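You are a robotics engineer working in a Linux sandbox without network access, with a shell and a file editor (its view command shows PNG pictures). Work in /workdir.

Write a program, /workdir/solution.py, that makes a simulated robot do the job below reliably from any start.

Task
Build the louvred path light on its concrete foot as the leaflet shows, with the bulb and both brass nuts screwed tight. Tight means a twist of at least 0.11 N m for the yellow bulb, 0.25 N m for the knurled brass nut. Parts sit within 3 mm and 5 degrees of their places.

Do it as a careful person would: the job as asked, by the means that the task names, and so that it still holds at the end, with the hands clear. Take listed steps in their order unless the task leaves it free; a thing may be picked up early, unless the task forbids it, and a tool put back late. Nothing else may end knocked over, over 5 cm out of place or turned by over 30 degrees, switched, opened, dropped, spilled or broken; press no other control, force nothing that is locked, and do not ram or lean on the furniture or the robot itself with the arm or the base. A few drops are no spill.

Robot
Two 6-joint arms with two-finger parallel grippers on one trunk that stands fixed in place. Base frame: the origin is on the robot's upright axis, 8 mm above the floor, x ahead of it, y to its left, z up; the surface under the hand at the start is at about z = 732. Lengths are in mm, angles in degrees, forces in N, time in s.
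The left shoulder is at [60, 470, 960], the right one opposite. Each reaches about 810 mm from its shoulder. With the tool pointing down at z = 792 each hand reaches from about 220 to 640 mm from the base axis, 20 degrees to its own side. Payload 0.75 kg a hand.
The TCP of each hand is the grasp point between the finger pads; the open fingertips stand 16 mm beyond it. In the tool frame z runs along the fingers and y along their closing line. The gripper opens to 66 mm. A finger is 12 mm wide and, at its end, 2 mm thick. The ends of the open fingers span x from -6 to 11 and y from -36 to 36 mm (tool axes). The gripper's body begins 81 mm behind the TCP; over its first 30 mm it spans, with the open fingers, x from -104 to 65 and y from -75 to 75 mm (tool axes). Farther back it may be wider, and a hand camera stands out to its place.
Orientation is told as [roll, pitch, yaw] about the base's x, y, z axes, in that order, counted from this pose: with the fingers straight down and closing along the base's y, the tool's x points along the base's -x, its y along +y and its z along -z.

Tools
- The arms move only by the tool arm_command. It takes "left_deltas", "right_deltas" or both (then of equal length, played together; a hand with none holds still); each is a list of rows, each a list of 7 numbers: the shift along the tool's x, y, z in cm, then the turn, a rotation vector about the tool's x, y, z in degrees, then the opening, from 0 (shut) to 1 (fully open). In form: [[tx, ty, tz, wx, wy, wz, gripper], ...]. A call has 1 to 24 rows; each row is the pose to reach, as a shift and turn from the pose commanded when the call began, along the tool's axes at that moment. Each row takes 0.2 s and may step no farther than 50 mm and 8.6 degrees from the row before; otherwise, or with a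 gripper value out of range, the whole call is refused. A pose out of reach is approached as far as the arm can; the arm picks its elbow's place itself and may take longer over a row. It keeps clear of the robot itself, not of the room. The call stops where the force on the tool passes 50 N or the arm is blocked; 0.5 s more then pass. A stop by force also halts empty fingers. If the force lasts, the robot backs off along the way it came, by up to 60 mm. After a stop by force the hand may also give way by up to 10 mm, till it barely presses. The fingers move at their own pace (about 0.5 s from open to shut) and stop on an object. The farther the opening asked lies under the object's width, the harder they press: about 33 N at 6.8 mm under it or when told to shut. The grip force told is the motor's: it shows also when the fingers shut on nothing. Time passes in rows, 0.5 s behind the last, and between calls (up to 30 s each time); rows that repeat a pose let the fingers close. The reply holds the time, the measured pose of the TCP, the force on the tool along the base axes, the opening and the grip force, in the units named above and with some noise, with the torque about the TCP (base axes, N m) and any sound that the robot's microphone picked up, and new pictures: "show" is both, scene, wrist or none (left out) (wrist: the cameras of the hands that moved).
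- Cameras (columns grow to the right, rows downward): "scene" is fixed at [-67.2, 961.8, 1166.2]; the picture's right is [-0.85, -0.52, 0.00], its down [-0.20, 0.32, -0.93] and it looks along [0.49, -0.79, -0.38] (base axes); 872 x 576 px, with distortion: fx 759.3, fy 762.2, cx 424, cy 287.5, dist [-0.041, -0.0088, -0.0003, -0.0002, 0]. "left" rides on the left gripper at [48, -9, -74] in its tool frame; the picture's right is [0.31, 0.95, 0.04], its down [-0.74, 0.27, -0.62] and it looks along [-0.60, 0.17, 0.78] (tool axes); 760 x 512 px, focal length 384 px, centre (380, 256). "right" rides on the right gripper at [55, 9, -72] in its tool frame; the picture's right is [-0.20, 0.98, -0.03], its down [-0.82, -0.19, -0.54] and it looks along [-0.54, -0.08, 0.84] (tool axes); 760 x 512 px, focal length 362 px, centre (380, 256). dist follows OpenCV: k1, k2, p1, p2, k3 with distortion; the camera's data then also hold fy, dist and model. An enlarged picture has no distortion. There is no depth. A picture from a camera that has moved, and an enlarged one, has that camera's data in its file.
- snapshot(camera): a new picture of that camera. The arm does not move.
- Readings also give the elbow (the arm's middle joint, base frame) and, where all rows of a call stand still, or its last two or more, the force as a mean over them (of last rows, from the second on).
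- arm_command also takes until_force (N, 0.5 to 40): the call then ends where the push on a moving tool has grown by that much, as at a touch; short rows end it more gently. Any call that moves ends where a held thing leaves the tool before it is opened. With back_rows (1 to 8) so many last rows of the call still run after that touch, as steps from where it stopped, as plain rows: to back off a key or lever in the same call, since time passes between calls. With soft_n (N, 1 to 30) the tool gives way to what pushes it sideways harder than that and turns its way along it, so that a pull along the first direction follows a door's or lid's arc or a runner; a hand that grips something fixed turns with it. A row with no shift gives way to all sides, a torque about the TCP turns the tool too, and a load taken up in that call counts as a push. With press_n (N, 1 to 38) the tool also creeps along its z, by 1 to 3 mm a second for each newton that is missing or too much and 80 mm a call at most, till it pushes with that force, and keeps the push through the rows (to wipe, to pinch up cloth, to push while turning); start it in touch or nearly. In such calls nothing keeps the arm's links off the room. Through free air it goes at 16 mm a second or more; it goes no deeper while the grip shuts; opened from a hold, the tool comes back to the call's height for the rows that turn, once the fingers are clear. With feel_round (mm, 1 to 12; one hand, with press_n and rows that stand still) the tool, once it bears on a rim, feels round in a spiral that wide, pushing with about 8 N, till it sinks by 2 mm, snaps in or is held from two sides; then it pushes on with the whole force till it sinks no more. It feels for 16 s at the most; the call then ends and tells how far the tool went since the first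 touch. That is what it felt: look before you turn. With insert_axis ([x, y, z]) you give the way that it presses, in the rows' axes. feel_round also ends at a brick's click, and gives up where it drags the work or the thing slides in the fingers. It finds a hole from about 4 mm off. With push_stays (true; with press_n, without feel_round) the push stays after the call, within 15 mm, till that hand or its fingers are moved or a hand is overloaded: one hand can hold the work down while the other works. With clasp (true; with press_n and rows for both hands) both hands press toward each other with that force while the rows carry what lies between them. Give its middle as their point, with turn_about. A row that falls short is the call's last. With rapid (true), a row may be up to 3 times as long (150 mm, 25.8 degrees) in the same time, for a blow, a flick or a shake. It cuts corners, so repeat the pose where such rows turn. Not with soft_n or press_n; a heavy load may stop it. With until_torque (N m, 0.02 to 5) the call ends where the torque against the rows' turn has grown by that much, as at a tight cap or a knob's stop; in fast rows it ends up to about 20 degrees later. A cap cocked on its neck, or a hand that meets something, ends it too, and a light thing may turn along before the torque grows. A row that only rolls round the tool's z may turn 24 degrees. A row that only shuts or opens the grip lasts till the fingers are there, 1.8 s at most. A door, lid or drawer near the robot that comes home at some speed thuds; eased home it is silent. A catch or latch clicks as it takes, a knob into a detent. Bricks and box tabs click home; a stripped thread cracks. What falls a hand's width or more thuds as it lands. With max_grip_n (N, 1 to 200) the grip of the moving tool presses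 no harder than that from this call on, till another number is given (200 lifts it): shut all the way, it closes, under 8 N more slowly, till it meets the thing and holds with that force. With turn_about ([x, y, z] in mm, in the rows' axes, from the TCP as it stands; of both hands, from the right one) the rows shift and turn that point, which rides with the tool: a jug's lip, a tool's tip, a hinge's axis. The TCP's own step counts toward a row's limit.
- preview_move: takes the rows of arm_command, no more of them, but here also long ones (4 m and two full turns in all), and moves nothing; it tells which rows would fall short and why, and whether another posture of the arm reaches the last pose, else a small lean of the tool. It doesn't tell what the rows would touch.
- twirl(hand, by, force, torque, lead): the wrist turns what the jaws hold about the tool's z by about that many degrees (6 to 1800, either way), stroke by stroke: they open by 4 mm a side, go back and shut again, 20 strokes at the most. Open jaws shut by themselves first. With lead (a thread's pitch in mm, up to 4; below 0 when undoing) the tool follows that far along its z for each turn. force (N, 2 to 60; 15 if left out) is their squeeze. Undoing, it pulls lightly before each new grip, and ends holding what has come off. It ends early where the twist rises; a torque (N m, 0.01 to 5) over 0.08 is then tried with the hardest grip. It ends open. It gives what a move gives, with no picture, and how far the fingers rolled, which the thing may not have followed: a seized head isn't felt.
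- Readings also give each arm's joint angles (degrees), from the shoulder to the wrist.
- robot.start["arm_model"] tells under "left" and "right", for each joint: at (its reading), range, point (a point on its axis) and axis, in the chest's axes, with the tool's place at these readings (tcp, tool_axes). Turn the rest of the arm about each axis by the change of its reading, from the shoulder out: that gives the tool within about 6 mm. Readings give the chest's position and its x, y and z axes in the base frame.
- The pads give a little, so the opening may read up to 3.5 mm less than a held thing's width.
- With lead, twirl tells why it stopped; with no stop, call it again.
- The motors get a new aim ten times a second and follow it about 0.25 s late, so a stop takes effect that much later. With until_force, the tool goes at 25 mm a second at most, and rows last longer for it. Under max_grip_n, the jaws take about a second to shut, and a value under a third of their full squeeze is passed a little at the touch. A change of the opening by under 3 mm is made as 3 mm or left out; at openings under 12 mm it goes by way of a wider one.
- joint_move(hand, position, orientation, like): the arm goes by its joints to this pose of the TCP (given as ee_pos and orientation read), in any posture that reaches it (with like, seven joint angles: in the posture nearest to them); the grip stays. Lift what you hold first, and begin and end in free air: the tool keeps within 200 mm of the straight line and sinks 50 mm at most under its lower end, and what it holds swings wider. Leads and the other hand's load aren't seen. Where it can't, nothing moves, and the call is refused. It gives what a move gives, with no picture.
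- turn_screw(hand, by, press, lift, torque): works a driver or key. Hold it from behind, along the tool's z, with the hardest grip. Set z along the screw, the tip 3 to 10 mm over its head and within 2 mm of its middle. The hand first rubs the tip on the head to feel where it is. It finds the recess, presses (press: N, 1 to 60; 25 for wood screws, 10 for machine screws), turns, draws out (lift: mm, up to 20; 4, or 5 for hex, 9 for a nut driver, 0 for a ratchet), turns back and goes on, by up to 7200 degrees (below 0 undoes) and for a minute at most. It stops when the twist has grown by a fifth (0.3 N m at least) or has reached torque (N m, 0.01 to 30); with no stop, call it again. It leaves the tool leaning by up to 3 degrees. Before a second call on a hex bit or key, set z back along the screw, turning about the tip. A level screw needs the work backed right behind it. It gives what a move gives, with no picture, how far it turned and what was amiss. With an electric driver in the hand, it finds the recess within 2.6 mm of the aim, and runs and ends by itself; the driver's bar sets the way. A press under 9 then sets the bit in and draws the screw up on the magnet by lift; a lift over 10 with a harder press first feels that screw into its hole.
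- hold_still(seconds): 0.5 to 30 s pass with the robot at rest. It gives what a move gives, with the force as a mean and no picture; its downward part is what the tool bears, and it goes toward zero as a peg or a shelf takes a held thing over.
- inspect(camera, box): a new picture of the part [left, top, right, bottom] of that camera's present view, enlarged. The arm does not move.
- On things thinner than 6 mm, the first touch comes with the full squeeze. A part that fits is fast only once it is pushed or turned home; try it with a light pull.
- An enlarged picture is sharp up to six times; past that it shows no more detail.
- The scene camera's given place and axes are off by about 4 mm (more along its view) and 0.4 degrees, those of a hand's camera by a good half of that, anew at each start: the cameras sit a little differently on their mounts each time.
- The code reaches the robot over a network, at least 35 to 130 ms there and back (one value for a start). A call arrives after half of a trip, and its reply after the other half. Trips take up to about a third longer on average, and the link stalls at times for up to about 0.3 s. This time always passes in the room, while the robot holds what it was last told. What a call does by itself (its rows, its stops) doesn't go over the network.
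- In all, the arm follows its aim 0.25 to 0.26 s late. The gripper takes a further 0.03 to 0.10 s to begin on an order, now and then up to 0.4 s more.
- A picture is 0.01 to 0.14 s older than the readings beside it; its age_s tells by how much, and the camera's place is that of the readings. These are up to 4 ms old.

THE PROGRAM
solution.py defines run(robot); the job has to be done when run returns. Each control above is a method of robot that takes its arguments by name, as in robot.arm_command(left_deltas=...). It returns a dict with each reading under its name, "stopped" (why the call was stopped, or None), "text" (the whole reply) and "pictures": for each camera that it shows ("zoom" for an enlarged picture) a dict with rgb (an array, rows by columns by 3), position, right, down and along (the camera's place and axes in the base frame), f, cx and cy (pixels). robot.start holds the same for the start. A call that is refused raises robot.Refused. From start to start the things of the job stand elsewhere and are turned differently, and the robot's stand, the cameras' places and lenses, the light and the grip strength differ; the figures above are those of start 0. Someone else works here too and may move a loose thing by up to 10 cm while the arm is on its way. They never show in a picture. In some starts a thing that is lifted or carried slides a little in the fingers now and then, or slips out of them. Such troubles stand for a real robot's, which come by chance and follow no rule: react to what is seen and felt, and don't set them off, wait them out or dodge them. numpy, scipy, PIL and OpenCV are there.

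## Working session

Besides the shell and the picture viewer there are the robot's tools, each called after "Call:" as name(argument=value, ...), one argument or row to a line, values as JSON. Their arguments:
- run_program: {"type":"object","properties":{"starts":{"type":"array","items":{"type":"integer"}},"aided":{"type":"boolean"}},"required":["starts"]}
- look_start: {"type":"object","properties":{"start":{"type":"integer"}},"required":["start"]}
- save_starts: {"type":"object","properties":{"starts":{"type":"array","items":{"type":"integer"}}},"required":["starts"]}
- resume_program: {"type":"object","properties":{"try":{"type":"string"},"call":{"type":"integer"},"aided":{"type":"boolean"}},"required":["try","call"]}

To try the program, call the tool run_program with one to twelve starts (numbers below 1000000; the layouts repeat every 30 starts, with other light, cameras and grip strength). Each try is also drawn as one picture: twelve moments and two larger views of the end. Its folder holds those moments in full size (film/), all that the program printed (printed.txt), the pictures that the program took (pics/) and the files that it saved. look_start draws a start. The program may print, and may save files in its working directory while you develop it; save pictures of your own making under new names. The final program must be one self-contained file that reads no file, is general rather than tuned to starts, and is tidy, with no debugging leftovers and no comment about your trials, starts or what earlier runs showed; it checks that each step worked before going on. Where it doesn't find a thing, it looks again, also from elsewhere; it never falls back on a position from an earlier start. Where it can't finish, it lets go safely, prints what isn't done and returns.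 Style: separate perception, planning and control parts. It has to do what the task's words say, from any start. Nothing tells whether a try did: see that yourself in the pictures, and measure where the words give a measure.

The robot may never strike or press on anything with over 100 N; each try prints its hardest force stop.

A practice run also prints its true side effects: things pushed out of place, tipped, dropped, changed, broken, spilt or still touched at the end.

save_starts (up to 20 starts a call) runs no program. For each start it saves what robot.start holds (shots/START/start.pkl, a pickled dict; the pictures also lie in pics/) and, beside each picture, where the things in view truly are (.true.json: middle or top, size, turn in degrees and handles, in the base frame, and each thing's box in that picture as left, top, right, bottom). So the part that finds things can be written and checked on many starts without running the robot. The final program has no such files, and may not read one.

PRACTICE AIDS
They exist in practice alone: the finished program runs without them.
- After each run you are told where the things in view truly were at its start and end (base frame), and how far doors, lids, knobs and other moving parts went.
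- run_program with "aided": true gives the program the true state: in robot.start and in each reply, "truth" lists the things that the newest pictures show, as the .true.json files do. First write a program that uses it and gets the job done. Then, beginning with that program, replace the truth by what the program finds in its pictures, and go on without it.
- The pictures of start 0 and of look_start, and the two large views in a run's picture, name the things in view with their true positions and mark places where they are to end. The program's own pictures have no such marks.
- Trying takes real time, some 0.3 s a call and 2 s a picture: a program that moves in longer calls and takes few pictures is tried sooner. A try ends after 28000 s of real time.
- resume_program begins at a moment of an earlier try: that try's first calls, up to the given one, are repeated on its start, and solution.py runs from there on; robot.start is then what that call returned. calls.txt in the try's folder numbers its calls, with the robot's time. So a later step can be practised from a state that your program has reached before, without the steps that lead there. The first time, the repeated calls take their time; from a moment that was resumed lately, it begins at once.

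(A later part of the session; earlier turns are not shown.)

```bash
cd /workdir && cat src/a_geometry.py src/a_shapes.py
```

```text
"""Builds the louvred path light with two soft-jointed arms.

Parts of this file: geometry and kinematics, perception, planning, control, the job.
Lengths are in mm and angles in degrees; a pose is a 4 x 4 matrix in the base frame.
"""
import itertools
from collections import namedtuple
from dataclasses import dataclass, field, replace
from functools import cached_property

import cv2
import numpy as np
from scipy import ndimage
from scipy.spatial import ConvexHull, cKDTree
from scipy.spatial.transform import Rotation

# =====================================================================================
# Geometry and kinematics
# =====================================================================================

HANDS = ("left", "right")
UP = np.array([0.0, 0.0, 1.0])


def unit(v):
    return v / np.maximum(np.linalg.norm(v, axis=-1, keepdims=True), 1e-12)


def norm(v):
    return np.linalg.norm(v, axis=-1)


def wrap(angle, period=360.0):
    return (angle + period / 2) % period - period / 2


def heading(v):
    return np.degrees(np.arctan2(v[..., 1], v[..., 0]))


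def angle_between(a, b):
    return np.degrees(np.arccos(np.clip((unit(a) * unit(b)).sum(-1), -1, 1)))


def turn(axis, angle):
    """Pose(s) turned about the axis "x", "y" or "z"."""
    a = np.radians(np.asarray(angle, float))
    i, j = {"x": (1, 2), "y": (2, 0), "z": (0, 1)}[axis]
    pose = np.tile(np.eye(4), a.shape + (1, 1))
    pose[..., i, i] = pose[..., j, j] = np.cos(a)
    pose[..., j, i] = np.sin(a)
    pose[..., i, j] = -np.sin(a)
    return pose


def shift(offset):
    offset = np.asarray(offset, float)
    pose = np.tile(np.eye(4), offset.shape[:-1] + (1, 1))
    pose[..., :3, 3] = offset
    return pose


def make_pose(rotation, position):
    pose = shift(position)
    pose[..., :3, :3] = rotation
    return pose


def twist(step):
    """Pose from a shift and a rotation vector."""
    return make_pose(Rotation.from_rotvec(step[3:], degrees=True).as_matrix(), step[:3])


def rotation_vector(pose):
    return Rotation.from_matrix(pose[..., :3, :3]).as_rotvec(degrees=True)


def inverse(pose):
    return np.linalg.inv(pose)


def apply(pose, points):
    return np.asarray(points, float) @ pose[:3, :3].T + pose[:3, 3]


def raised(pose, height):
    return shift(UP * height) @ pose


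def blend(a, b, t):
    """The pose at fraction t of the straight way from a to b."""
    partial = Rotation.from_rotvec(t * rotation_vector(inverse(a) @ b), degrees=True).as_matrix()
    return make_pose(a[:3, :3] @ partial, (1 - t) * a[:3, 3] + t * b[:3, 3])


def pose_along(axis, position, x_hint=(1.0, 0.0, 0.0)):
    """A pose whose z is the axis and whose x is near the hint."""
    z = unit(np.asarray(axis, float))
    y = np.cross(z, x_hint)
    y = unit(y if norm(y) > 0.1 else np.cross(z, np.roll(x_hint, 1)))
    return make_pose(np.column_stack([np.cross(y, z), y, z]), position)


def nearest_rotation(matrix):
    u, _, vt = np.linalg.svd(matrix)
    return u @ vt


def circle(count):
    a = (np.arange(count) + 0.5) * 2 * np.pi / count
    return np.column_stack([np.cos(a), np.sin(a), np.zeros(count)])


def lattice(*axes):
    return np.stack(np.meshgrid(*axes, indexing="ij"), -1).reshape(-1, len(axes)).astype(float)


SHOULDER = {"left": np.array([60.0, 470.0, 960.0]), "right": np.array([60.0, -470.0, 960.0])}
JOINT_SIGN = {"left": np.array([-1.0, 1, 1, -1, 1, -1]), "right": np.ones(6)}
UPPER_ARM = np.array([59.55, 0.0, 300.0])
FOREARM = 300.0
WRIST_TO_TCP = 199.9
FINGERS_DOWN = turn("y", 180)


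def link_poses(hand, joints):
    """Poses of the shoulder, elbow, wrist and tool for joint angles of shape (..., 6)."""
    a = np.moveaxis(np.asarray(joints, float) * JOINT_SIGN[hand], -1, 0)
    shoulder = shift(SHOULDER[hand]) @ turn("z", a[0]) @ turn("y", a[1])
    elbow = shoulder @ shift(UPPER_ARM) @ turn("y", a[2] - 90)
    wrist = elbow @ shift([FOREARM, 0, 0]) @ turn("x", a[3]) @ turn("y", a[4])
    tool = wrist @ turn("x", a[5]) @ shift([WRIST_TO_TCP, 0, 0]) @ turn("y", 90)
    return shoulder, elbow, wrist, tool


def forward(hand, joints):
    return link_poses(hand, joints)[3]


def solve_joints(hand, tool):
    """Elbow-up joint angles for tool pose(s); NaN where the wrist is out of reach."""
    w = tool[..., :3, 3] - WRIST_TO_TCP * tool[..., :3, 2] - SHOULDER[hand]
    upper, span = norm(UPPER_ARM), norm(w)
    crank = np.degrees(np.arctan2(UPPER_ARM[0], UPPER_ARM[2]))

    def corner(a, b, opposite):
        return np.degrees(np.arccos(np.clip((a * a + b * b - opposite ** 2) / (2 * a * b), -1, 1)))

    waist = heading(w)
    lift = np.degrees(np.arctan2(norm(w[..., :2]), w[..., 2])) - corner(upper, span, FOREARM) - crank
    bend = 180 - corner(upper, FOREARM, span) + crank
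    m = turn("y", 90 - lift - bend) @ turn("z", -waist) @ tool @ turn("y", -90)
    wrist = np.degrees([np.arctan2(m[..., 1, 0], -m[..., 2, 0]), np.arccos(np.clip(m[..., 0, 0], -1, 1)),
                        np.arctan2(m[..., 0, 1], m[..., 0, 2])])
    joints = np.stack([waist, lift, bend, *wrist], -1) * JOINT_SIGN[hand]
    return np.where((span < upper + FOREARM)[..., None], joints, np.nan)


def gravity_torques(hand, joints):
    """Rough torque (N m) that the arm's own weight puts on each joint."""
    shoulder, elbow, wrist, tool = link_poses(hand, joints)
    masses = [(0.8, apply(shoulder, 0.68 * UPPER_ARM)), (0.75, apply(elbow, [186, 0, 0])),
              (0.9, apply(tool, [-12, 0, -115]))]
    hinges = [(shoulder, 1, 0), (elbow, 1, 1), (elbow, 0, 2), (wrist, 1, 2), (tool, 2, 2)]
    torques = [0.0]
    for link, axis, first in hinges:
        moment = sum(mass * (centre - link[:3, 3]) for mass, centre in masses[first:])
        torques.append(9.81e-3 * (moment[0] * link[1, axis] - moment[1] * link[0, axis]))
    return np.array(torques) * JOINT_SIGN[hand]


def lever_arms(hand, joints):
    """The torque (N m) that each joint needs for a downward push of one newton at the TCP."""
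    heights = forward(hand, joints + np.vstack([np.zeros(6), 0.01 * np.eye(6)]))[:, 2, 3] / 1000
    return (heights[0] - heights[1:]) / np.radians(0.01)


def read_joints(reply, hand):
    """Joint readings, made finer with the readings of the tool and the elbow."""
    coarse = np.array(reply[hand + "_joint angles"], float)[[0, 1, 3, 4, 5, 6]]
    sway = np.array(reply["chest position"], float) - [0, 0, 960]
    rotation = Rotation.from_euler("xyz", reply[hand + "_orientation"], degrees=True).as_matrix()
    trials = coarse + np.vstack([np.zeros(6), 0.01 * np.eye(6)])
    _, elbow, _, tool = link_poses(hand, trials)
    errors = np.hstack([trials - coarse,
                        0.7 * (tool[:, :3, 3] + sway - reply[hand + "_ee_pos"]),
                        0.1 * (elbow[:, :3, 3] + sway - reply[hand + "_elbow"]),
                        rotation_vector((tool @ FINGERS_DOWN)[:, :3, :3] @ rotation.T)])
    return coarse - np.linalg.lstsq((errors[1:] - errors[0]).T / 0.01, errors[0], rcond=None)[0]


class ArmModel:
    """Relates an arm's readings to where its tool and camera truly are.

    The errors are: six joint offsets, the give of four joints under gravity (per N m), the camera's
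    shift and turn on its bracket, the shoulder's shift and turn, and the focal length's relative error.
    """

    SPREAD = np.array([2.0] * 3 + [4.0] * 3 + [0.04, 0.06, 0.4, 0.4] + [0.25] * 3 + [0.2] * 3
                      + [6.0] * 3 + [0.6, 0.6, 0.01] + [0.003])

    def __init__(self, hand, bracket):
        self.hand = hand
        self.bracket = bracket
        self.errors = np.zeros(len(self.SPREAD))
        self.expected = np.zeros(len(self.SPREAD))

    def joint_error(self, joints, errors=None):
        e = self.errors if errors is None else errors
        return e[:6] + np.r_[0, e[6:10], 0] * gravity_torques(self.hand, joints)

    def true_joints(self, readings):
        return readings + self.joint_error(readings)

    def readings_for(self, joints):
        return joints - self.joint_error(joints - self.errors[:6])

    def mount(self, errors=None):
        """The camera's pose in the tool frame."""
        return self.bracket @ twist((self.errors if errors is None else errors)[10:16])

    def stand(self, errors=None):
        shoulder = shift(SHOULDER[self.hand])
        return shoulder @ twist((self.errors if errors is None else errors)[16:22]) @ inverse(shoulder)

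    def camera(self, readings, errors=None):
        joints = readings + self.joint_error(readings, errors)
        return self.stand(errors) @ forward(self.hand, joints) @ self.mount(errors)

    def tool(self, joints):
        return self.stand() @ forward(self.hand, joints)

    def solve(self, tool):
        return solve_joints(self.hand, inverse(self.stand()) @ tool)
# =====================================================================================
# Shapes of the gripper and of the parts
# =====================================================================================


def slab_corners(slabs):
    """Corners of a convex piece given as cross-sections (z, x from, x to, y from, y to)."""
    return np.array([(x, y, z) for z, *ends in slabs for x in ends[:2] for y in ends[2:]], float)


FULL_OPENING = 66.0
FINGERTIP = np.array([3.0, 0.0, 16.0])
FINGER_PIECES = [  # y counts from the finger's own tip outward
    slab_corners([(16.3, -2, 8.2, -0.2, 2.6), (-35, -20.3, 18.6, 4.8, 24.5), (-40, -22.5, 21, 5.3, 24.5)]),
    slab_corners([(-38, -22, 21.5, 5, 24.5), (-45, -24, 27, 5.5, 24.5), (-50, -25, 29, 6, 24.5),
                  (-55, -26, 28.5, 6, 24.5), (-60, -22, 24, 6, 24.5), (-81, -20, 23, 6, 24.5)])]
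BODY_BOXES = np.array([[(-34, -79, -150), (34, 79, -78)], [(34, -36, -115), (74, 36, -60)],
                       [(-110, -28, -152), (-30, 28, -94)], [(-40, -45, -225), (40, 45, -150)]], float)
FOREARM_RADIUS = 45.0
FINGER_EDGES = np.array([[(-3.25, 0.32, 12), (-21.14, 5.24, -38)], [(8.82, 4.19, 12), (16.13, 19.75, -24)]])

ROD_OFFSET = 43.2


class Shape:
    """A turned part. A profile runs counter-clockwise round its section as (radius, height, is a rim).

    The twin is a second profile, a rod or a rod's hole, that stands on both sides on the x axis.
    """

    CELL = 0.25
    BORDER = 12.0

    def __init__(self, name, profile, twin=None):
        self.name, self.has_twins = name, twin is not None
        self.bodies = [(np.zeros(3), np.array(profile, float))]
        if self.has_twins:
            self.bodies += [(np.array([side * ROD_OFFSET, 0, 0]), np.array(twin, float)) for side in (-1, 1)]
        self.radius, self.height = np.vstack([p for _, p in self.bodies])[:, :2].max(0)
        self.tables = [self._distance_table(p) for _, p in self.bodies]
        self.corners = np.vstack([self._corner_samples(*body) for body in self.bodies])
        self.flanks = np.vstack([self._flank_samples(*body, 0.35 * self.radius ** 0.5) for body in self.bodies])
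        self.skin = np.vstack([(x, 0, z) + r * circle(int(1.5 * r) + 3) for body in self.bodies
                               for x, r, z, *_ in self._flank_samples(*body, 4.0, 0.0)])

    def _distance_table(self, profile):
        size = np.ceil((profile[:, :2].max(0) + [self.BORDER, 2 * self.BORDER]) / self.CELL).astype(int)
        solid = np.zeros(size[::-1], np.uint8)
        cv2.fillPoly(solid, [np.rint((profile[:, :2] + [0, self.BORDER]) / self.CELL).astype(np.int32)], 1)
        return self.CELL * (ndimage.distance_transform_edt(1 - solid) - ndimage.distance_transform_edt(solid) + solid)

    @staticmethod
    def _normals(profile):
        return unit(np.diff(profile[:, :2], axis=0))[:, ::-1] * [1, -1]

    def _corner_samples(self, offset, profile):
        """Rows of (point, tangent, normal before, normal after, is a rim, is of a twin) round each corner."""
        normals, rows = np.pad(self._normals(profile), ((1, 1), (0, 0)), "edge"), []
        for (r, z, rim), before, after in zip(profile, normals, normals[1:]):
            ring = circle(int(14 * r ** 0.5))
            faces = [ring * n[0] + UP * n[1] for n in (before, after)]
            rows.append(np.hstack([offset + ring * r + UP * z, np.cross(UP, ring), *faces,
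                                   np.tile([rim, offset.any()], (len(ring), 1))]))
        return np.vstack(rows)

    def _flank_samples(self, offset, profile, spacing, phase=0.5):
        """Rows of (x of the axis, radius, height, normal) along the profile."""
        rows = []
        for a, b, normal in zip(profile[:, :2], profile[1:, :2], self._normals(profile)):
            count = int(norm(b - a) / spacing + 1 - phase)
            rows += [(offset[0], *(a + (b - a) * (i + phase) / count), *normal) for i in range(count)]
        return np.array(rows).reshape(-1, 5)

    def distance(self, points):
        """Signed distance of points, given in the part's frame."""
        distances = []
        for (offset, _), table in zip(self.bodies, self.tables):
            r = np.hypot(points[..., 0] - offset[0], points[..., 1]) / self.CELL
            z = (points[..., 2] + self.BORDER) / self.CELL
            col, row = np.minimum(r, table.shape[1] - 1), np.clip(z, 0, table.shape[0] - 1)
            distances.append(table[(row + 0.5).astype(int), (col + 0.5).astype(int)]
                             + self.CELL * np.hypot(r - col, z - row))
        return np.min(distances, 0)

    def contour(self, eye):
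        """The lines that an eye sees: points, directions across the lines, and which are the twins'."""
        point, tangent, before, after, flags = np.split(self.corners, [3, 6, 9, 12], 1)
        front = [((eye - point) * n).sum(1) > 0 for n in (before, after)]
        shown = (front[0] != front[1]) | (front[0] & (flags[:, 0] > 0))
        points, across = [point[shown]], [unit(np.cross(tangent, eye - point))[shown]]
        twins = [flags[shown, 1] > 0]
        x, r, z, outward, upward = self.flanks[self.flanks[:, 3] > 0.05].T
        cosine = (r - upward / outward * (eye[2] - z)) / np.hypot(eye[0] - x, eye[1])
        grazed = np.abs(cosine) < 0.95
        for side in (-1, 1):
            a = np.arctan2(eye[1], eye[0] - x) + side * np.arccos(np.clip(cosine, -1, 1))
            points.append(np.column_stack([x + r * np.cos(a), r * np.sin(a), z])[grazed])
            across.append(np.column_stack([outward * np.cos(a), outward * np.sin(a), upward])[grazed])
            twins.append(x[grazed] != 0)
        return np.vstack(points), np.vstack(across), np.concatenate(twins)


def sleeve(radius, height, bore, chamfer):
    return [(bore, chamfer, 1), (bore + chamfer, 0, 1), (radius, 0, 1), (radius, height, 1),
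            (bore + chamfer, height, 1), (bore, height - chamfer, 1)]


FOOT_TOP, COLLAR_TOP, SOCKET_TOP, ROD_TOP = 37.5, 47.0, 60.0, 137.0
PLATE_BOTTOM, PLATE_TOP = 14.0, 16.8
GLOBE_RADIUS, GLOBE_HEIGHT = 16.75, 37.3

FOOT = Shape("foot", [(0, 0, 0), (58.5, 0, 1), (58.5, FOOT_TOP, 1), (55.75, FOOT_TOP, 1), (28, FOOT_TOP, 1),
                      (28, COLLAR_TOP, 1), (26.1, COLLAR_TOP, 1), (26.1, FOOT_TOP, 0), (13.25, FOOT_TOP, 1),
                      (13.25, SOCKET_TOP, 1), (7.75, SOCKET_TOP, 1), (6.75, 59, 1), (6.75, 45, 0), (0, 45, 0)],
             twin=[(0, FOOT_TOP, 0), (2.6, FOOT_TOP, 0), (2.6, ROD_TOP - 1.2, 0), (1.4, ROD_TOP, 0), (0, ROD_TOP, 0)])
BULB = Shape("bulb", [(0, 0, 0), (2.7, 0, 0), (6, 4.5, 0), (6.1, 15.4, 1), (8.4, 17.6, 0), (12.7, 26.3, 1)]
             + [(GLOBE_RADIUS * np.cos(a), GLOBE_HEIGHT + GLOBE_RADIUS * np.sin(a), 0)
                for a in np.radians(np.arange(-30, 91, 10))])
JAR = Shape("jar", [(22, 0, 0), (24.3, 0, 1), (24.3, 11, 0), (26.6, 17, 0), (26.6, 84, 1), (24.3, 86.3, 1),
                    (0, 86.3, 0), (0, 83, 0), (22, 83, 0)])
TUBE = Shape("tube", sleeve(7.5, 28.2, 3.25, 1.0))
NUT = Shape("nut", sleeve(10.7, 15.0, 2.85, 1.05))
ROD_HOLE = [(4.0, PLATE_TOP, 0), (3.5, PLATE_TOP, 1), (3.5, PLATE_TOP - 0.4, 0)]
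RING = Shape("ring", [(28.5, PLATE_BOTTOM, 0), (53.5, PLATE_BOTTOM, 0), (62, 0, 0), (64.6, 0, 1),
                      (55.5, PLATE_TOP, 1), (28.5, PLATE_TOP, 1), (28.5, PLATE_BOTTOM, 0)], twin=ROD_HOLE)
HOOD = Shape("hood", [(0, PLATE_BOTTOM, 0), (53.5, PLATE_BOTTOM, 0), (65, 0, 0), (67.5, 0, 1), (55.5, PLATE_TOP, 1),
                      (29.5, PLATE_TOP, 1), (8.5, 27.2, 1), (8.5, 42.2, 1), (5.75, 45, 1), (0, 45, 0)], twin=ROD_HOLE)
PEG = Shape("peg", [(0, 0, 0), (2.7, 0, 0), (2.7, 12, 1), (0, 12, 0)])
HOLDER = Shape("holder", sleeve(15.5, 11.0, 7.0, 0.2))

Thread = namedtuple("Thread", "length turns tight")  # the way to run down, and the twist (N m) that counts as tight
THREADS = {BULB: Thread(8.0, 3.0, 0.11), NUT: Thread(5.0, 5.5, 0.25)}

BOARD_SIZE = np.array([290.0, 655.0, 11.3])
BOARD_FIXTURES = [(PEG, x, y) for x in (-93, -37) for y in (-269, -209, -162, -115)] + [(HOLDER, -98, 107)]


@dataclass(eq=False)
class Part:
    shape: Shape
    pose: np.ndarray
    scale: float
    riders: tuple = ()  # parts that are seen as one with it, posed in its frame

    @property
    def members(self):
        return [self] + [rider.at(self.pose @ rider.pose) for rider in self.riders]

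    @property
    def axis(self):
        return self.pose[:3, 2]

    @property
    def centre(self):
        return self.point(self.shape.height / 2)

    @property
    def size(self):
        """Radius of a ball round it."""
        return self.scale * np.hypot(self.shape.radius, self.shape.height / 2)

    @property
    def skin(self):
        return apply(self.pose, self.shape.skin * self.scale)

    def point(self, height, side=0):
        """A point on its axis, or on that of a rod or hole (side -1 or 1)."""
        return apply(self.pose, self.scale * np.array([side * ROD_OFFSET, 0, height]))

    def local(self, points):
        return (points - self.pose[:3, 3]) @ self.pose[:3, :3] / self.scale

    def distance(self, points):
        return self.scale * self.shape.distance(self.local(points))

    def at(self, pose):
        return replace(self, pose=pose)

    def hides(self, points, eye):
        """Which points it hides from the eye."""
        rays = unit(eye - points)
        middle = ((self.centre - points) * rays).sum(1)
        half = np.sqrt(np.maximum(self.size ** 2 + middle ** 2 - norm(self.centre - points) ** 2, 0))
        near = np.flatnonzero((half > 0) & (middle + half > 0))
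        first = np.maximum(middle - half, 0.5)[near, None]
        depths = first + ((middle + half)[near, None] - first) * np.linspace(0, 1, 40) ** 1.5
        hidden = np.zeros(len(points), bool)
        hidden[near] = (self.distance(points[near, None] + depths[..., None] * rays[near, None]) < -0.3).any(1)
        return hidden


@dataclass(frozen=True)
class Seat:
    """A part's place on the foot: on which rod (0: in the middle), how high, and where it meets its guide."""
    shape: Shape
    side: int
    height: float
    entry: float

    def pose(self, foot, height=None):
        return make_pose(foot.pose[:3, :3], foot.point(self.height if height is None else height, self.side))


def leaflet_seats():
    """The seats in the leaflet's order: bulb, jar, three times two tubes and a louvre or the hood, two nuts."""
    seats, level = [Seat(BULB, 0, 45.0, SOCKET_TOP - 2), Seat(JAR, 0, FOOT_TOP, COLLAR_TOP)], FOOT_TOP
    for plate in (RING, RING, HOOD):
        seats += [Seat(TUBE, side, level, ROD_TOP) for side in (-1, 1)]
        level += TUBE.height - PLATE_BOTTOM
        seats.append(Seat(plate, 0, level, ROD_TOP - PLATE_BOTTOM))
        level += PLATE_TOP
    return seats + [Seat(NUT, side, level, ROD_TOP) for side in (-1, 1)]
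```

```bash
cd /workdir && cat src/c_outline.py src/d_finding.py
```

```text
# =====================================================================================
# Perception: fitting a part's outline to the pictures
# =====================================================================================


def contour_of(part, eye):
    """The lines that an eye sees of a part and its riders, as in Shape.contour, in the base frame."""
    found = []
    for member in part.members:
        points, across, twins = member.shape.contour(member.local(eye))
        found.append((apply(member.pose, points * member.scale), across @ member.pose[:3, :3].T,
                      twins | (member.shape in (TUBE, NUT))))
    return [np.concatenate(column) for column in zip(*found)]


def visible_contour(part, view, others=()):
    points, across, twins = contour_of(part, view.eye)
    keep = np.flatnonzero(view.shows(view.project(points)))
    for body in (*part.members, *others):
        keep = keep[~body.hides(points[keep], view.eye)]
    return points[keep], across[keep], twins[keep]


def visible_share(part, view, others):
    points = contour_of(part, view.eye)[0]
    return len(visible_contour(part, view, others)[0]) / max((~part.hides(points, view.eye)).sum(), 1)


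def find_edges(view, points, across, reach):
    """For each point, the edge near it: how far across (mm), how clear (0 to 1), and the mm of a pixel."""
    pixels = view.project(points)
    along = unit(view.project(points + 0.1 * unit(np.cross(across, points - view.eye))) - pixels)
    normal = along[:, ::-1] * [1, -1]
    density = ((view.project(points + 0.1 * across) - pixels) * normal).sum(1) / 0.1
    step = max(reach * np.abs(density).mean() / 8, 0.4)
    level = int(np.clip(np.log2(step) + 0.5, 0, 3))
    offsets = np.arange(-11, 12)
    grid = (pixels[:, None, None] + step * offsets[:, None, None] * normal[:, None, None]
            + max(step, 1) * np.array([-1.5, 0, 1.5])[:, None] * along[:, None, None])
    colours = view.colours(grid, level).mean(2)
    gap = 1 if step > 0.7 else 2
    ahead, behind = np.roll(colours, -gap, 1), np.roll(colours, gap, 1)
    contrast = (norm(ahead - behind) / np.sqrt(colours.mean((1, 2)) + 5)[:, None])[:, 2:-2]
    left, middle, right = contrast[:, :-2], contrast[:, 1:-1], contrast[:, 2:]
    clarity = np.where((middle > left) & (middle >= right), middle ** 2 / (middle ** 2 + 1.5 ** 2), 0)
    clarity *= (middle / np.maximum(middle.max(1, keepdims=True), 1e-6)) ** 0.3
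    pick = np.arange(len(points)), (clarity * np.exp(-0.5 * (offsets[3:-3] / 6) ** 2)).argmax(1)
    fraction = 0.5 * (right - left)[pick] / np.maximum((2 * middle - left - right)[pick], 1e-6)
    return (pick[1] - 8 + np.clip(fraction, -1, 1)) * step / density, clarity[pick], 1 / np.abs(density)


def sightings(part, views, reach, others=()):
    """The part's contour in all views, with the edges found near it."""
    found = [(np.zeros((0, 3)), np.zeros((0, 3)), np.zeros(0, bool), *np.zeros((3, 0)))]
    for view in views:
        points, across, twins = visible_contour(part, view, others)
        if len(points):
            found.append((points, across, twins, *find_edges(view, points, across, reach)))
    return [np.concatenate(column) for column in zip(*found)]


def support(part, views, others=(), slack=0.5, twins_only=False):
    """The share of the part's contour that the pictures bear out."""
    _, _, twins, offset, clarity, pixel = sightings(part, views, 3 * slack, others)
    agreement = (clarity * np.exp(-0.5 * offset ** 2 / (slack ** 2 + (0.5 * pixel) ** 2)))[twins | (not twins_only)]
    return agreement.sum() / (len(agreement) + 10)


def scan(part, views, motions, grain, others=()):
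    """For each motion of the part, how well its contour then runs along edges; chance edges cancel out."""
    total, count = np.zeros(len(motions)), 10
    for view in views:
        points, across, _ = visible_contour(part, view, others)
        points, across = (array[::len(array) // 140 + 1] for array in (points, across))
        if len(points) == 0:
            continue
        along = unit(view.project(points + 0.1 * unit(np.cross(across, points - view.eye))) - view.project(points))
        wanted = (-(along[:, 0] + 1j * along[:, 1]) ** 2).astype(np.complex64).view(np.float32)
        level = int(np.clip(np.log2(grain * view.focal / norm(view.eye - part.centre) / 1.6), 0, 3))
        lens = np.array([[view.focal, 0, view.centre[0], 0], [0, view.focal, view.centre[1], 0], [0, 0, 2 ** level, 0]])
        cameras = (lens @ inverse(view.pose) @ motions).astype(np.float32)
        u, v, depth = cameras.swapaxes(0, 1) @ np.vstack([points.T, np.ones(len(points))]).astype(np.float32)
        edges = view.edge_field(level)[..., None].view(np.float32)
        total += cv2.remap(edges, u / depth, v / depth, cv2.INTER_LINEAR).reshape(len(motions), -1) @ wanted
        count += len(points)
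    return total / count


def agreement(part, views, others=()):
    return scan(part, views, np.eye(4)[None], 1.0, others)[0]


def best_shift(trials, views, reach, step, others=()):
    """The trial that fits best when each is shifted sideways within the reach, there."""
    motions = shift(lattice(*[np.arange(-reach, reach + 0.1, step)] * 2, [0]))
    scores = np.array([scan(trial, views, motions, step, others) for trial in trials])
    which, motion = np.unravel_index(scores.argmax(), scores.shape)
    return trials[which].at(motions[motion] @ trials[which].pose)


def fit_outline(part, views, reaches, others=(), spread=(20, 20, 20, 20, 20, 20, 1e-5), axes=np.eye(3)):
    """The part, moved onto its edges. The spread tells how far it may shift, turn (in those axes) and grow."""
    moved, prior = np.zeros(7), np.asarray(spread, float) ** -2.0
    for reach in reaches:
        points, across, _, offset, clarity, pixel = sightings(part, views, reach, others)
        arms = points - part.centre
        slopes = np.column_stack([across @ axes, np.radians(np.cross(arms, across)) @ axes, (arms * across).sum(1)])
        step = np.zeros(7)
        for slack in np.array([1, 0.6, 0.4, 0.25]) * reach:
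            miss = (offset - slopes @ step) / np.hypot(slack, 0.7 * pixel)
            weighted = slopes.T * clarity / (1 + miss ** 2) ** 2 / (slack ** 2 + 0.3 + 4 * pixel ** 2)
            step = np.linalg.solve(weighted @ slopes + np.diag(prior), weighted @ offset - prior * moved)
        moved += step
        frame = make_pose(axes, part.centre)
        sink = shift(-UP * step[6] * part.scale * part.shape.height / 2)
        part = Part(part.shape, frame @ twist(step[:6]) @ inverse(frame) @ part.pose @ sink, part.scale * (1 + step[6]))
    return part


def find_spin(part, views, others=()):
    """The part, turned about its axis to where its rods or holes are seen."""
    turned = [part.at(part.pose @ turn("z", angle)) for angle in np.arange(-90, 90, 3)]
    return max(turned, key=lambda trial: support(trial, views, others, slack=1.0, twins_only=True))


def track(part, views, others, spread, axes=np.eye(3)):
    """The part as close views show it, searched for from near to far, and how well they bear it out."""
    best = (0.0, part)
    for rank, (search, first) in enumerate([(0, 4), (0, 2), (0, 0), (2.5 * spread[0], 3)]):
        start = best_shift([part], views, search, 1.0, others) if search else part
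        trial = fit_outline(start, views, (8, 5, 3, 2, 1.3, 1, 0.6, 0.6)[first:], others, (*spread, 1e-5), axes)
        best = max(best, (support(trial, views, others) + 0.01 * (2 - rank), trial), key=lambda option: option[0])
        if best[0] > 0.72:
            break
    backing, seen = best
    if part.shape.has_twins and (twins := support(seen, views, others, twins_only=True)) < 0.3:
        spun = fit_outline(find_spin(seen, views, others), views, (2, 1, 0.6), others, (*spread, 1e-5), axes)
        if support(spun, views, others, twins_only=True) > twins + 0.2:
            seen = spun
    return seen, backing
# =====================================================================================
# Perception: finding the parts and the bench
# =====================================================================================

CONVINCING = {"foot": 0.42, "hood": 0.42, "ring": 0.45, "bulb": 0.4, "jar": 0.36, "tube": 0.38, "nut": 0.38}


def log_colours(view):
    """Red, green and blue on a log scale, with the grey of the fingers as white balance."""
    logs = np.log(view.levels[0].astype(np.float32) + 8)
    grey = np.median(np.vstack([logs[~view.clear][::50], np.zeros(3, np.float32)]), 0)
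    return cv2.split(logs - (grey - grey.mean()))


def darkness(red, green, blue):
    return -(red + green + blue) / 3


def paleness(red, green, blue):
    return -2 * np.minimum(np.hypot(red - green, green - blue), 0.3)


def whiteness(red, green, blue):
    return paleness(red, green, blue) + 0.5 * (blue - np.median(blue[::8, ::8]))


def yellowness(red, green, blue):
    return np.maximum(np.minimum(red, green) - blue, 0.35) / 2


def woodiness(red, green, blue):
    return np.clip((red - green) / 0.15, -1, 1) * (green - blue > 0.08)


def edginess(red, green, blue):
    lines = blur(np.abs(blur(green, 0.7) - blur(green, 2.0)), 0.8)
    return lines / (lines + 0.04)


def cue_volume(views, cue, chart, heights, known=()):
    """The views' mean cue over the chart at each height, leaving out what the known parts cover."""
    total = np.zeros((len(heights), *chart.shape, 2), np.float32)
    for view in views:
        seen = view.clear.astype(np.uint8)
        for part in known:
            if (apply(inverse(view.pose), part.centre)[2]) > part.size:
                cv2.fillConvexPoly(seen, cv2.convexHull(view.project(part.skin).astype(np.int32)), 0)
        seen = cv2.erode(seen, None, iterations=2)
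        image = np.dstack([cue(*log_colours(view)) * seen, seen]).astype(np.float32)
        for layer, height in zip(total, heights):
            layer += chart.warp(view, image, height)
    return total[..., 0] / (total[..., 1] + 0.5)


def peaks(layer, spacing, count):
    """Cells of the highest local maxima."""
    cells = np.argwhere((layer == ndimage.maximum_filter(layer, spacing)) & (layer > 0))
    return cells[np.argsort(-layer[tuple(cells.T)])[:count]]


def find_board(views, height, scale):
    """The pose of the board's top, with its long side along y."""
    chart = Chart(1)
    wood = cue_volume(views, woodiness, chart, [height])[0]

    def best_at(angle):
        frame = shift(np.r_[chart.CORNER + chart.EXTENT / 2, height]) @ turn("z", angle) @ shift([-400, -600, 0])
        onto = (shift(np.r_[-chart.CORNER, 0]) @ frame)[np.ix_([1, 0], [1, 0, 3])]
        squared = cv2.warpAffine(wood, onto, (1200, 800), flags=cv2.WARP_INVERSE_MAP)
        cover = cv2.blur(squared, tuple(int(n * scale / 2) * 2 + 1 for n in BOARD_SIZE[1::-1]))
        return cover.max(), angle, frame @ shift([*np.unravel_index(cover.argmax(), cover.shape), 0])

    rough = max(map(best_at, np.arange(-60, 61, 3)))[1]
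    return max(map(best_at, rough + np.arange(-3, 3, 0.2)))[2]


def find_leaflet(points, table):
    """The slanted leaflet among the room's points: a pose at its lower edge (z is its normal), and its width."""
    points = points[(points[:, 2] > table + 15) & (points[:, 0] > 520) & (points[:, 0] < 1100) & (points[:, 1] < 560)]
    a, b, c = points[np.random.default_rng(0).integers(len(points), size=(3, 600))]
    normals = unit(np.cross(b - a, c - a))
    close = (np.abs(((points - a[:, None]) * normals[:, None]).sum(2)) < 3) & (norm(normals[:, :2]) > 0.5)[:, None]
    sheet = points[close[close.sum(1).argmax()]]
    normal = np.linalg.svd(sheet - sheet.mean(0))[2][2]
    normal *= np.sign(normal[2])
    pose = pose_along(normal, sheet.mean(0), UP)
    low, high = np.percentile(apply(inverse(pose), sheet)[:, 1], [1, 99])
    width = max(high - low + 30, 830 - (high - low))
    return pose @ shift([(table - pose[2, 3]) / pose[2, 0], (low + high) / 2, 0]), width


class Bench:
    """What stays put: the table, the board with its pegs, the leaflet and the things around."""

    def __init__(self, views, height, room, scale):
        self.scale, self.top, self.table = scale, height, height - scale * BOARD_SIZE[2]
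        self.board = find_board(views, height, scale)
        self.half = scale * BOARD_SIZE[:2] / 2
        self.fixtures = [Part(shape, self.board @ shift([scale * x, scale * y, 0]), scale)
                         for shape, x, y in BOARD_FIXTURES]
        self.leaflet, width = find_leaflet(room, self.table)
        sheet = apply(self.leaflet, lattice(np.arange(0, 320, 8), np.arange(-width / 2, width / 2, 8), [0]))
        rim = np.vstack([lattice(np.linspace(-1, 1, 100), [-1, 1], [0]), lattice([-1, 1], np.linspace(-1, 1, 220), [0])])
        clutter = room[(room[:, 2] > height + 25) & (self.inset(room) < -60) & (room[:, 0] > 300)]
        self.points = np.vstack([sheet, apply(self.board, rim * np.r_[self.half, 0]), clutter]
                                + [fixture.skin for fixture in self.fixtures])

    def inset(self, points):
        """How far the points lie inside the board's edge."""
        return (self.half - np.abs((points[..., :2] - self.board[:2, 3]) @ self.board[:2, :2])).min(-1)

    def ground(self, points):
        return np.where(self.inset(points) > -1, self.top, self.table)


@dataclass
class Scene:
    """What is known of the work: the bench, all parts, and the seat of each that is mounted."""
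    bench: Bench
    parts: list
    mounted: dict = field(default_factory=dict)
    station: np.ndarray = None  # where the foot is to stand

    @property
    def foot(self):
        return next(part for part in self.parts if part.shape is FOOT)

    def loose(self):
        return [part for part in self.parts if part not in self.mounted and part.shape is not FOOT]

    def besides(self, part):
        return [other for other in self.parts if other is not part]

    def screens(self, part, unless=()):
        """The parts that may hide this one."""
        return [other for other in self.besides(part)
                if other.shape is not JAR and other not in unless and norm(other.centre - part.centre) < 220]

    def lamp(self):
        """The foot with its topmost plate and all above that as riders, and the parts that may hide them."""
        foot, crown = self.foot, []
        for part in sorted(self.mounted, key=lambda part: self.mounted[part].height):
            if part.shape not in (BULB, JAR):
                crown = [part] if part.shape.has_twins else crown + [part]
        riders = tuple(part.at(inverse(foot.pose) @ part.pose) for part in crown)
        return replace(foot, riders=riders), self.screens(foot, crown)

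    def move_lamp(self, motion):
        for part in (self.foot, *self.mounted):
            part.pose = motion @ part.pose

    def points(self, without=None):
        return np.vstack([self.bench.points] + [part.skin for part in self.besides(without)])


FAIR_AGREEMENT = 0.4
LAMP_AGREEMENT = 0.25
ON_BOARD = (6, 6, 0.7, 0.5, 0.5, 8)
KIT = {HOOD: 1, RING: 2, FOOT: 1, BULB: 1, JAR: 1, NUT: 2, TUBE: 6}
CUES = {HOOD: darkness, RING: darkness, FOOT: paleness, BULB: yellowness, JAR: edginess, NUT: yellowness, TUBE: whiteness}


def stances(shape, scale, tilts, step):
    """Poses of a part that rests at these tilts, turned all round, from the ground below its middle."""
    middle = GLOBE_HEIGHT if shape is BULB else shape.height / 2
    poses = []
    for tilt in tilts:
        tipped = turn("y", tilt) @ shift(-UP * scale * middle)
        tipped = raised(tipped, -apply(tipped, scale * shape.skin)[:, 2].min())
        poses.extend(turn("z", np.arange(0, 360, step) if tilt % 180 else [0]) @ tipped)
    return poses


def template(shape):
    """Points at which a part shows its cue, and points around it at which it does not."""
    if shape is JAR:
        rims = shape.corners[shape.corners[:, 12] > 0, :3][::2]
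        return rims, rims * [1.2, 1.2, 1]
    reach = 4 + shape.radius / 4
    points = np.random.default_rng(0).uniform([-shape.radius - reach] * 2 + [-reach],
                                              [shape.radius + reach] * 2 + [shape.height + reach], (9000, 3))
    distance = shape.distance(points)
    return points[(distance < 0) & (distance > -5)][:100], points[(distance > 3) & (distance < reach + 2)][:200]


def likely_places(views, bench, shape, known, count):
    """Places on the bench above which the part's colour or rims show best, standing or lying."""
    chart, scale, (on, off) = Chart(2), bench.scale, template(shape)
    pitch = 2 if shape is JAR else 4
    heights = np.arange(bench.table, bench.top + scale * min(shape.height, JAR.height) + 8, pitch)
    volume = np.pad(cue_volume(views, CUES[shape], chart, heights, known), ((0, 0), (50, 50), (50, 50)), "edge")
    floor = chart.points(bench.ground(chart.points(0)))
    within = (bench.inset(floor) > -190) & ((floor - bench.leaflet[:3, 3]) @ bench.leaflet[:3, 2] > 0)

    def mean_cue(points, ground):
        points = points[(points[:, 2] > -1) & (points[:, 2] + ground < heights[-1])]
        cells = np.rint((points + UP * (ground - bench.table)) / [2, 2, pitch]).astype(int) + [50, 50, 0]
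        return sum(volume[k, i:i + chart.shape[0], j:j + chart.shape[1]] for i, j, k in cells) / len(cells)

    def score(pose):
        layers = [mean_cue(apply(pose, scale * on), ground) - mean_cue(apply(pose, scale * off), ground)
                  for ground in (bench.top, bench.table)]
        return np.where(floor[..., 2] == bench.top, *layers) * within

    places = []
    for tilt in (0,) if shape.has_twins else (0, 90):
        scores = np.max([score(pose) for pose in stances(shape, scale, [tilt], 8 if shape is JAR else 45)], 0)
        found = floor[tuple(peaks(scores, int(shape.radius) + 5, count).T)]
        places += [place for place in found if all(norm(place - other) > 7 for other in places)]
    return places


def nearest_views(views, part, count=8):
    seeing = [view for view in views if view.shows(view.project(part.skin[::10])).mean() > 0.6]
    return sorted(seeing, key=lambda view: norm(view.eye - part.centre))[:count]


def aim_bulb(bulb, views, bench):
    """The bulb, turned about its globe so that its neck lies where the globe is not yellow."""
    globe = bulb.point(GLOBE_HEIGHT)
    around = unit(np.random.default_rng(0).normal(size=(800, 3)))
    bare = np.zeros(len(around))
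    for view in views:
        colours = np.log(view.colours(view.project(globe + bulb.scale * GLOBE_RADIUS * around)) + 8)
        bare += np.where(yellowness(*colours.T) > 0.25, -1, 1) * (around @ unit(view.eye - globe) > 0.4)
    bearings, tilts = lattice(np.arange(0, 360, 4), [0] if globe[2] > bench.top + 30 else [75, 90, 100]).T
    poses = shift(globe) @ turn("z", bearings) @ turn("y", tilts) @ shift(-UP * bulb.scale * GLOBE_HEIGHT)
    return bulb.at(poses[((poses[:, :3, 2] @ around.T < -0.65) @ bare).argmax()])


def fit_near(place, shape, views, scene, growth):
    """The part that fits best near a place, however it rests there, and how well it fits."""
    bench = scene.bench
    upright = Part(shape, make_pose(bench.board[:3, :3], place), bench.scale)
    views, others = nearest_views(views, upright), scene.screens(upright)
    grounds = np.unique(bench.ground(place + (upright.size + 8) * circle(8))) - place[2]
    if shape.has_twins:
        poses, search = stances(shape, bench.scale, (0, 5.5, 9.5), 45), (36, 3)
    else:
        tilts = (0, 90, 72) if shape is BULB else (0, 90, 180) if len(grounds) == 1 else (0, 90, 180, 30, 60)
        poses, search = stances(shape, bench.scale, tilts, 8 if shape is JAR else 16), (9, 1.5)
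    part = best_shift([upright.at(raised(upright.pose, ground) @ pose) for ground in grounds for pose in poses],
                      views[:5], *search, others)
    part = fit_outline(aim_bulb(part, views, bench) if shape is BULB else part, views,
                       (3, 3, 2, 1.4, 1, 1)[2 * (shape.radius < 15):], others, (5, 5, 2, 8, 8, 10, growth))
    in_sight = np.mean([visible_share(part, view, others) for view in views] or 0)
    return agreement(part, views, others) * min(in_sight / 0.7, 1), part


def find_parts(views, scene, shape, count, growth=1e-5):
    """Up to that many more parts of a shape: those whose outlines the views bear out best."""
    fits = [fit_near(place, shape, views, scene, growth)
            for place in likely_places(views, scene.bench, shape, scene.parts, 2 * KIT[shape] + 6)]
    DBG['found'] = fits  #D
    parts = []
    for backing, part in sorted(fits, key=lambda option: -option[0]):
        if backing > FAIR_AGREEMENT and all(other.distance(part.skin).min() > -2.5 and norm(other.centre - part.centre) > 9
                                            for other in scene.parts + parts):
            parts.append(find_spin(part, nearest_views(views, part), scene.screens(part)) if shape.has_twins else part)
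    return parts[:count]


def find_lamp(views, scene, reach):
    """Moves the foot and all on it to where the views show them, within the reach; False if they do not."""
    start = scene.foot.pose
    for stage in (lambda lamp, others: best_shift([lamp], views, reach, 2.5, others if reach < 20 else ()),
                  lambda lamp, others: fit_outline(lamp, views, (3, 2), others, (*ON_BOARD, 1e-5)),
                  lambda lamp, others: find_spin(lamp, views, others),
                  lambda lamp, others: fit_outline(lamp, views, (2, 1, 0.6, 0.6), others, (*ON_BOARD, 1e-5))):
        scene.move_lamp(stage(*scene.lamp()).pose @ inverse(scene.foot.pose))
    lamp, others = scene.lamp()
    say('  foot', (lamp.pose - start)[:3, 3], rotation_vector(lamp.pose @ inverse(start)), support(lamp, views, others), agreement(lamp, views, others), support(lamp, views, others, twins_only=True), *[snap(v, [lamp, *others]) for v in views[:2]])  #D
    if agreement(lamp, views, others) > LAMP_AGREEMENT:
        return True
    scene.move_lamp(start @ inverse(lamp.pose))
    return False


def take_stock(views, scene, seat=None):
    """Drops the parts that are no longer where they were, and looks for all that are missing, also at this seat."""
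    def seen_again(part):
        near, others = nearest_views(views, part), scene.screens(part)
        seen = fit_outline(part, near, (2, 1.4, 1), others, (2, 2, 1, 3, 3, 5, 1e-5))
        say('   still', part.shape.name, seen.centre - part.centre, agreement(seen, near, others))  #D
        return agreement(seen, near, others), seen

    for part in scene.loose() + [part for part in scene.parts if part.shape is FOOT and not scene.mounted]:
        if seen_again(part)[0] < FAIR_AGREEMENT:
            scene.parts.remove(part)
    if scene.mounted and find_lamp(nearest_views(views, scene.foot, 4), scene, 110) and seat not in scene.mounted.values():
        trials = [Part(seat.shape, seat.pose(scene.foot, height), scene.bench.scale)
                  for height in np.arange(seat.height, seat.entry + 1, 3)]
        backing, fallen = max(map(seen_again, trials), key=lambda option: option[0])
        if backing > FAIR_AGREEMENT:
            scene.parts = [part for part in scene.parts if part.shape is not seat.shape or norm(part.centre - fallen.centre) > 9]
            scene.parts.append(fallen)
            scene.mounted[fallen] = seat
    for shape, count in KIT.items():
        missing = count - sum(part.shape is shape for part in scene.parts)
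        if missing > 0:
            scene.parts += find_parts(views, scene, shape, missing)
            say('found', shape.name, *[f'{p.centre.round()}{p.axis[2]:.1f}:{a:.2f}' for a, p in sorted(DBG['found'], key=lambda f: -f[0])[:missing + 1]])  #D
```

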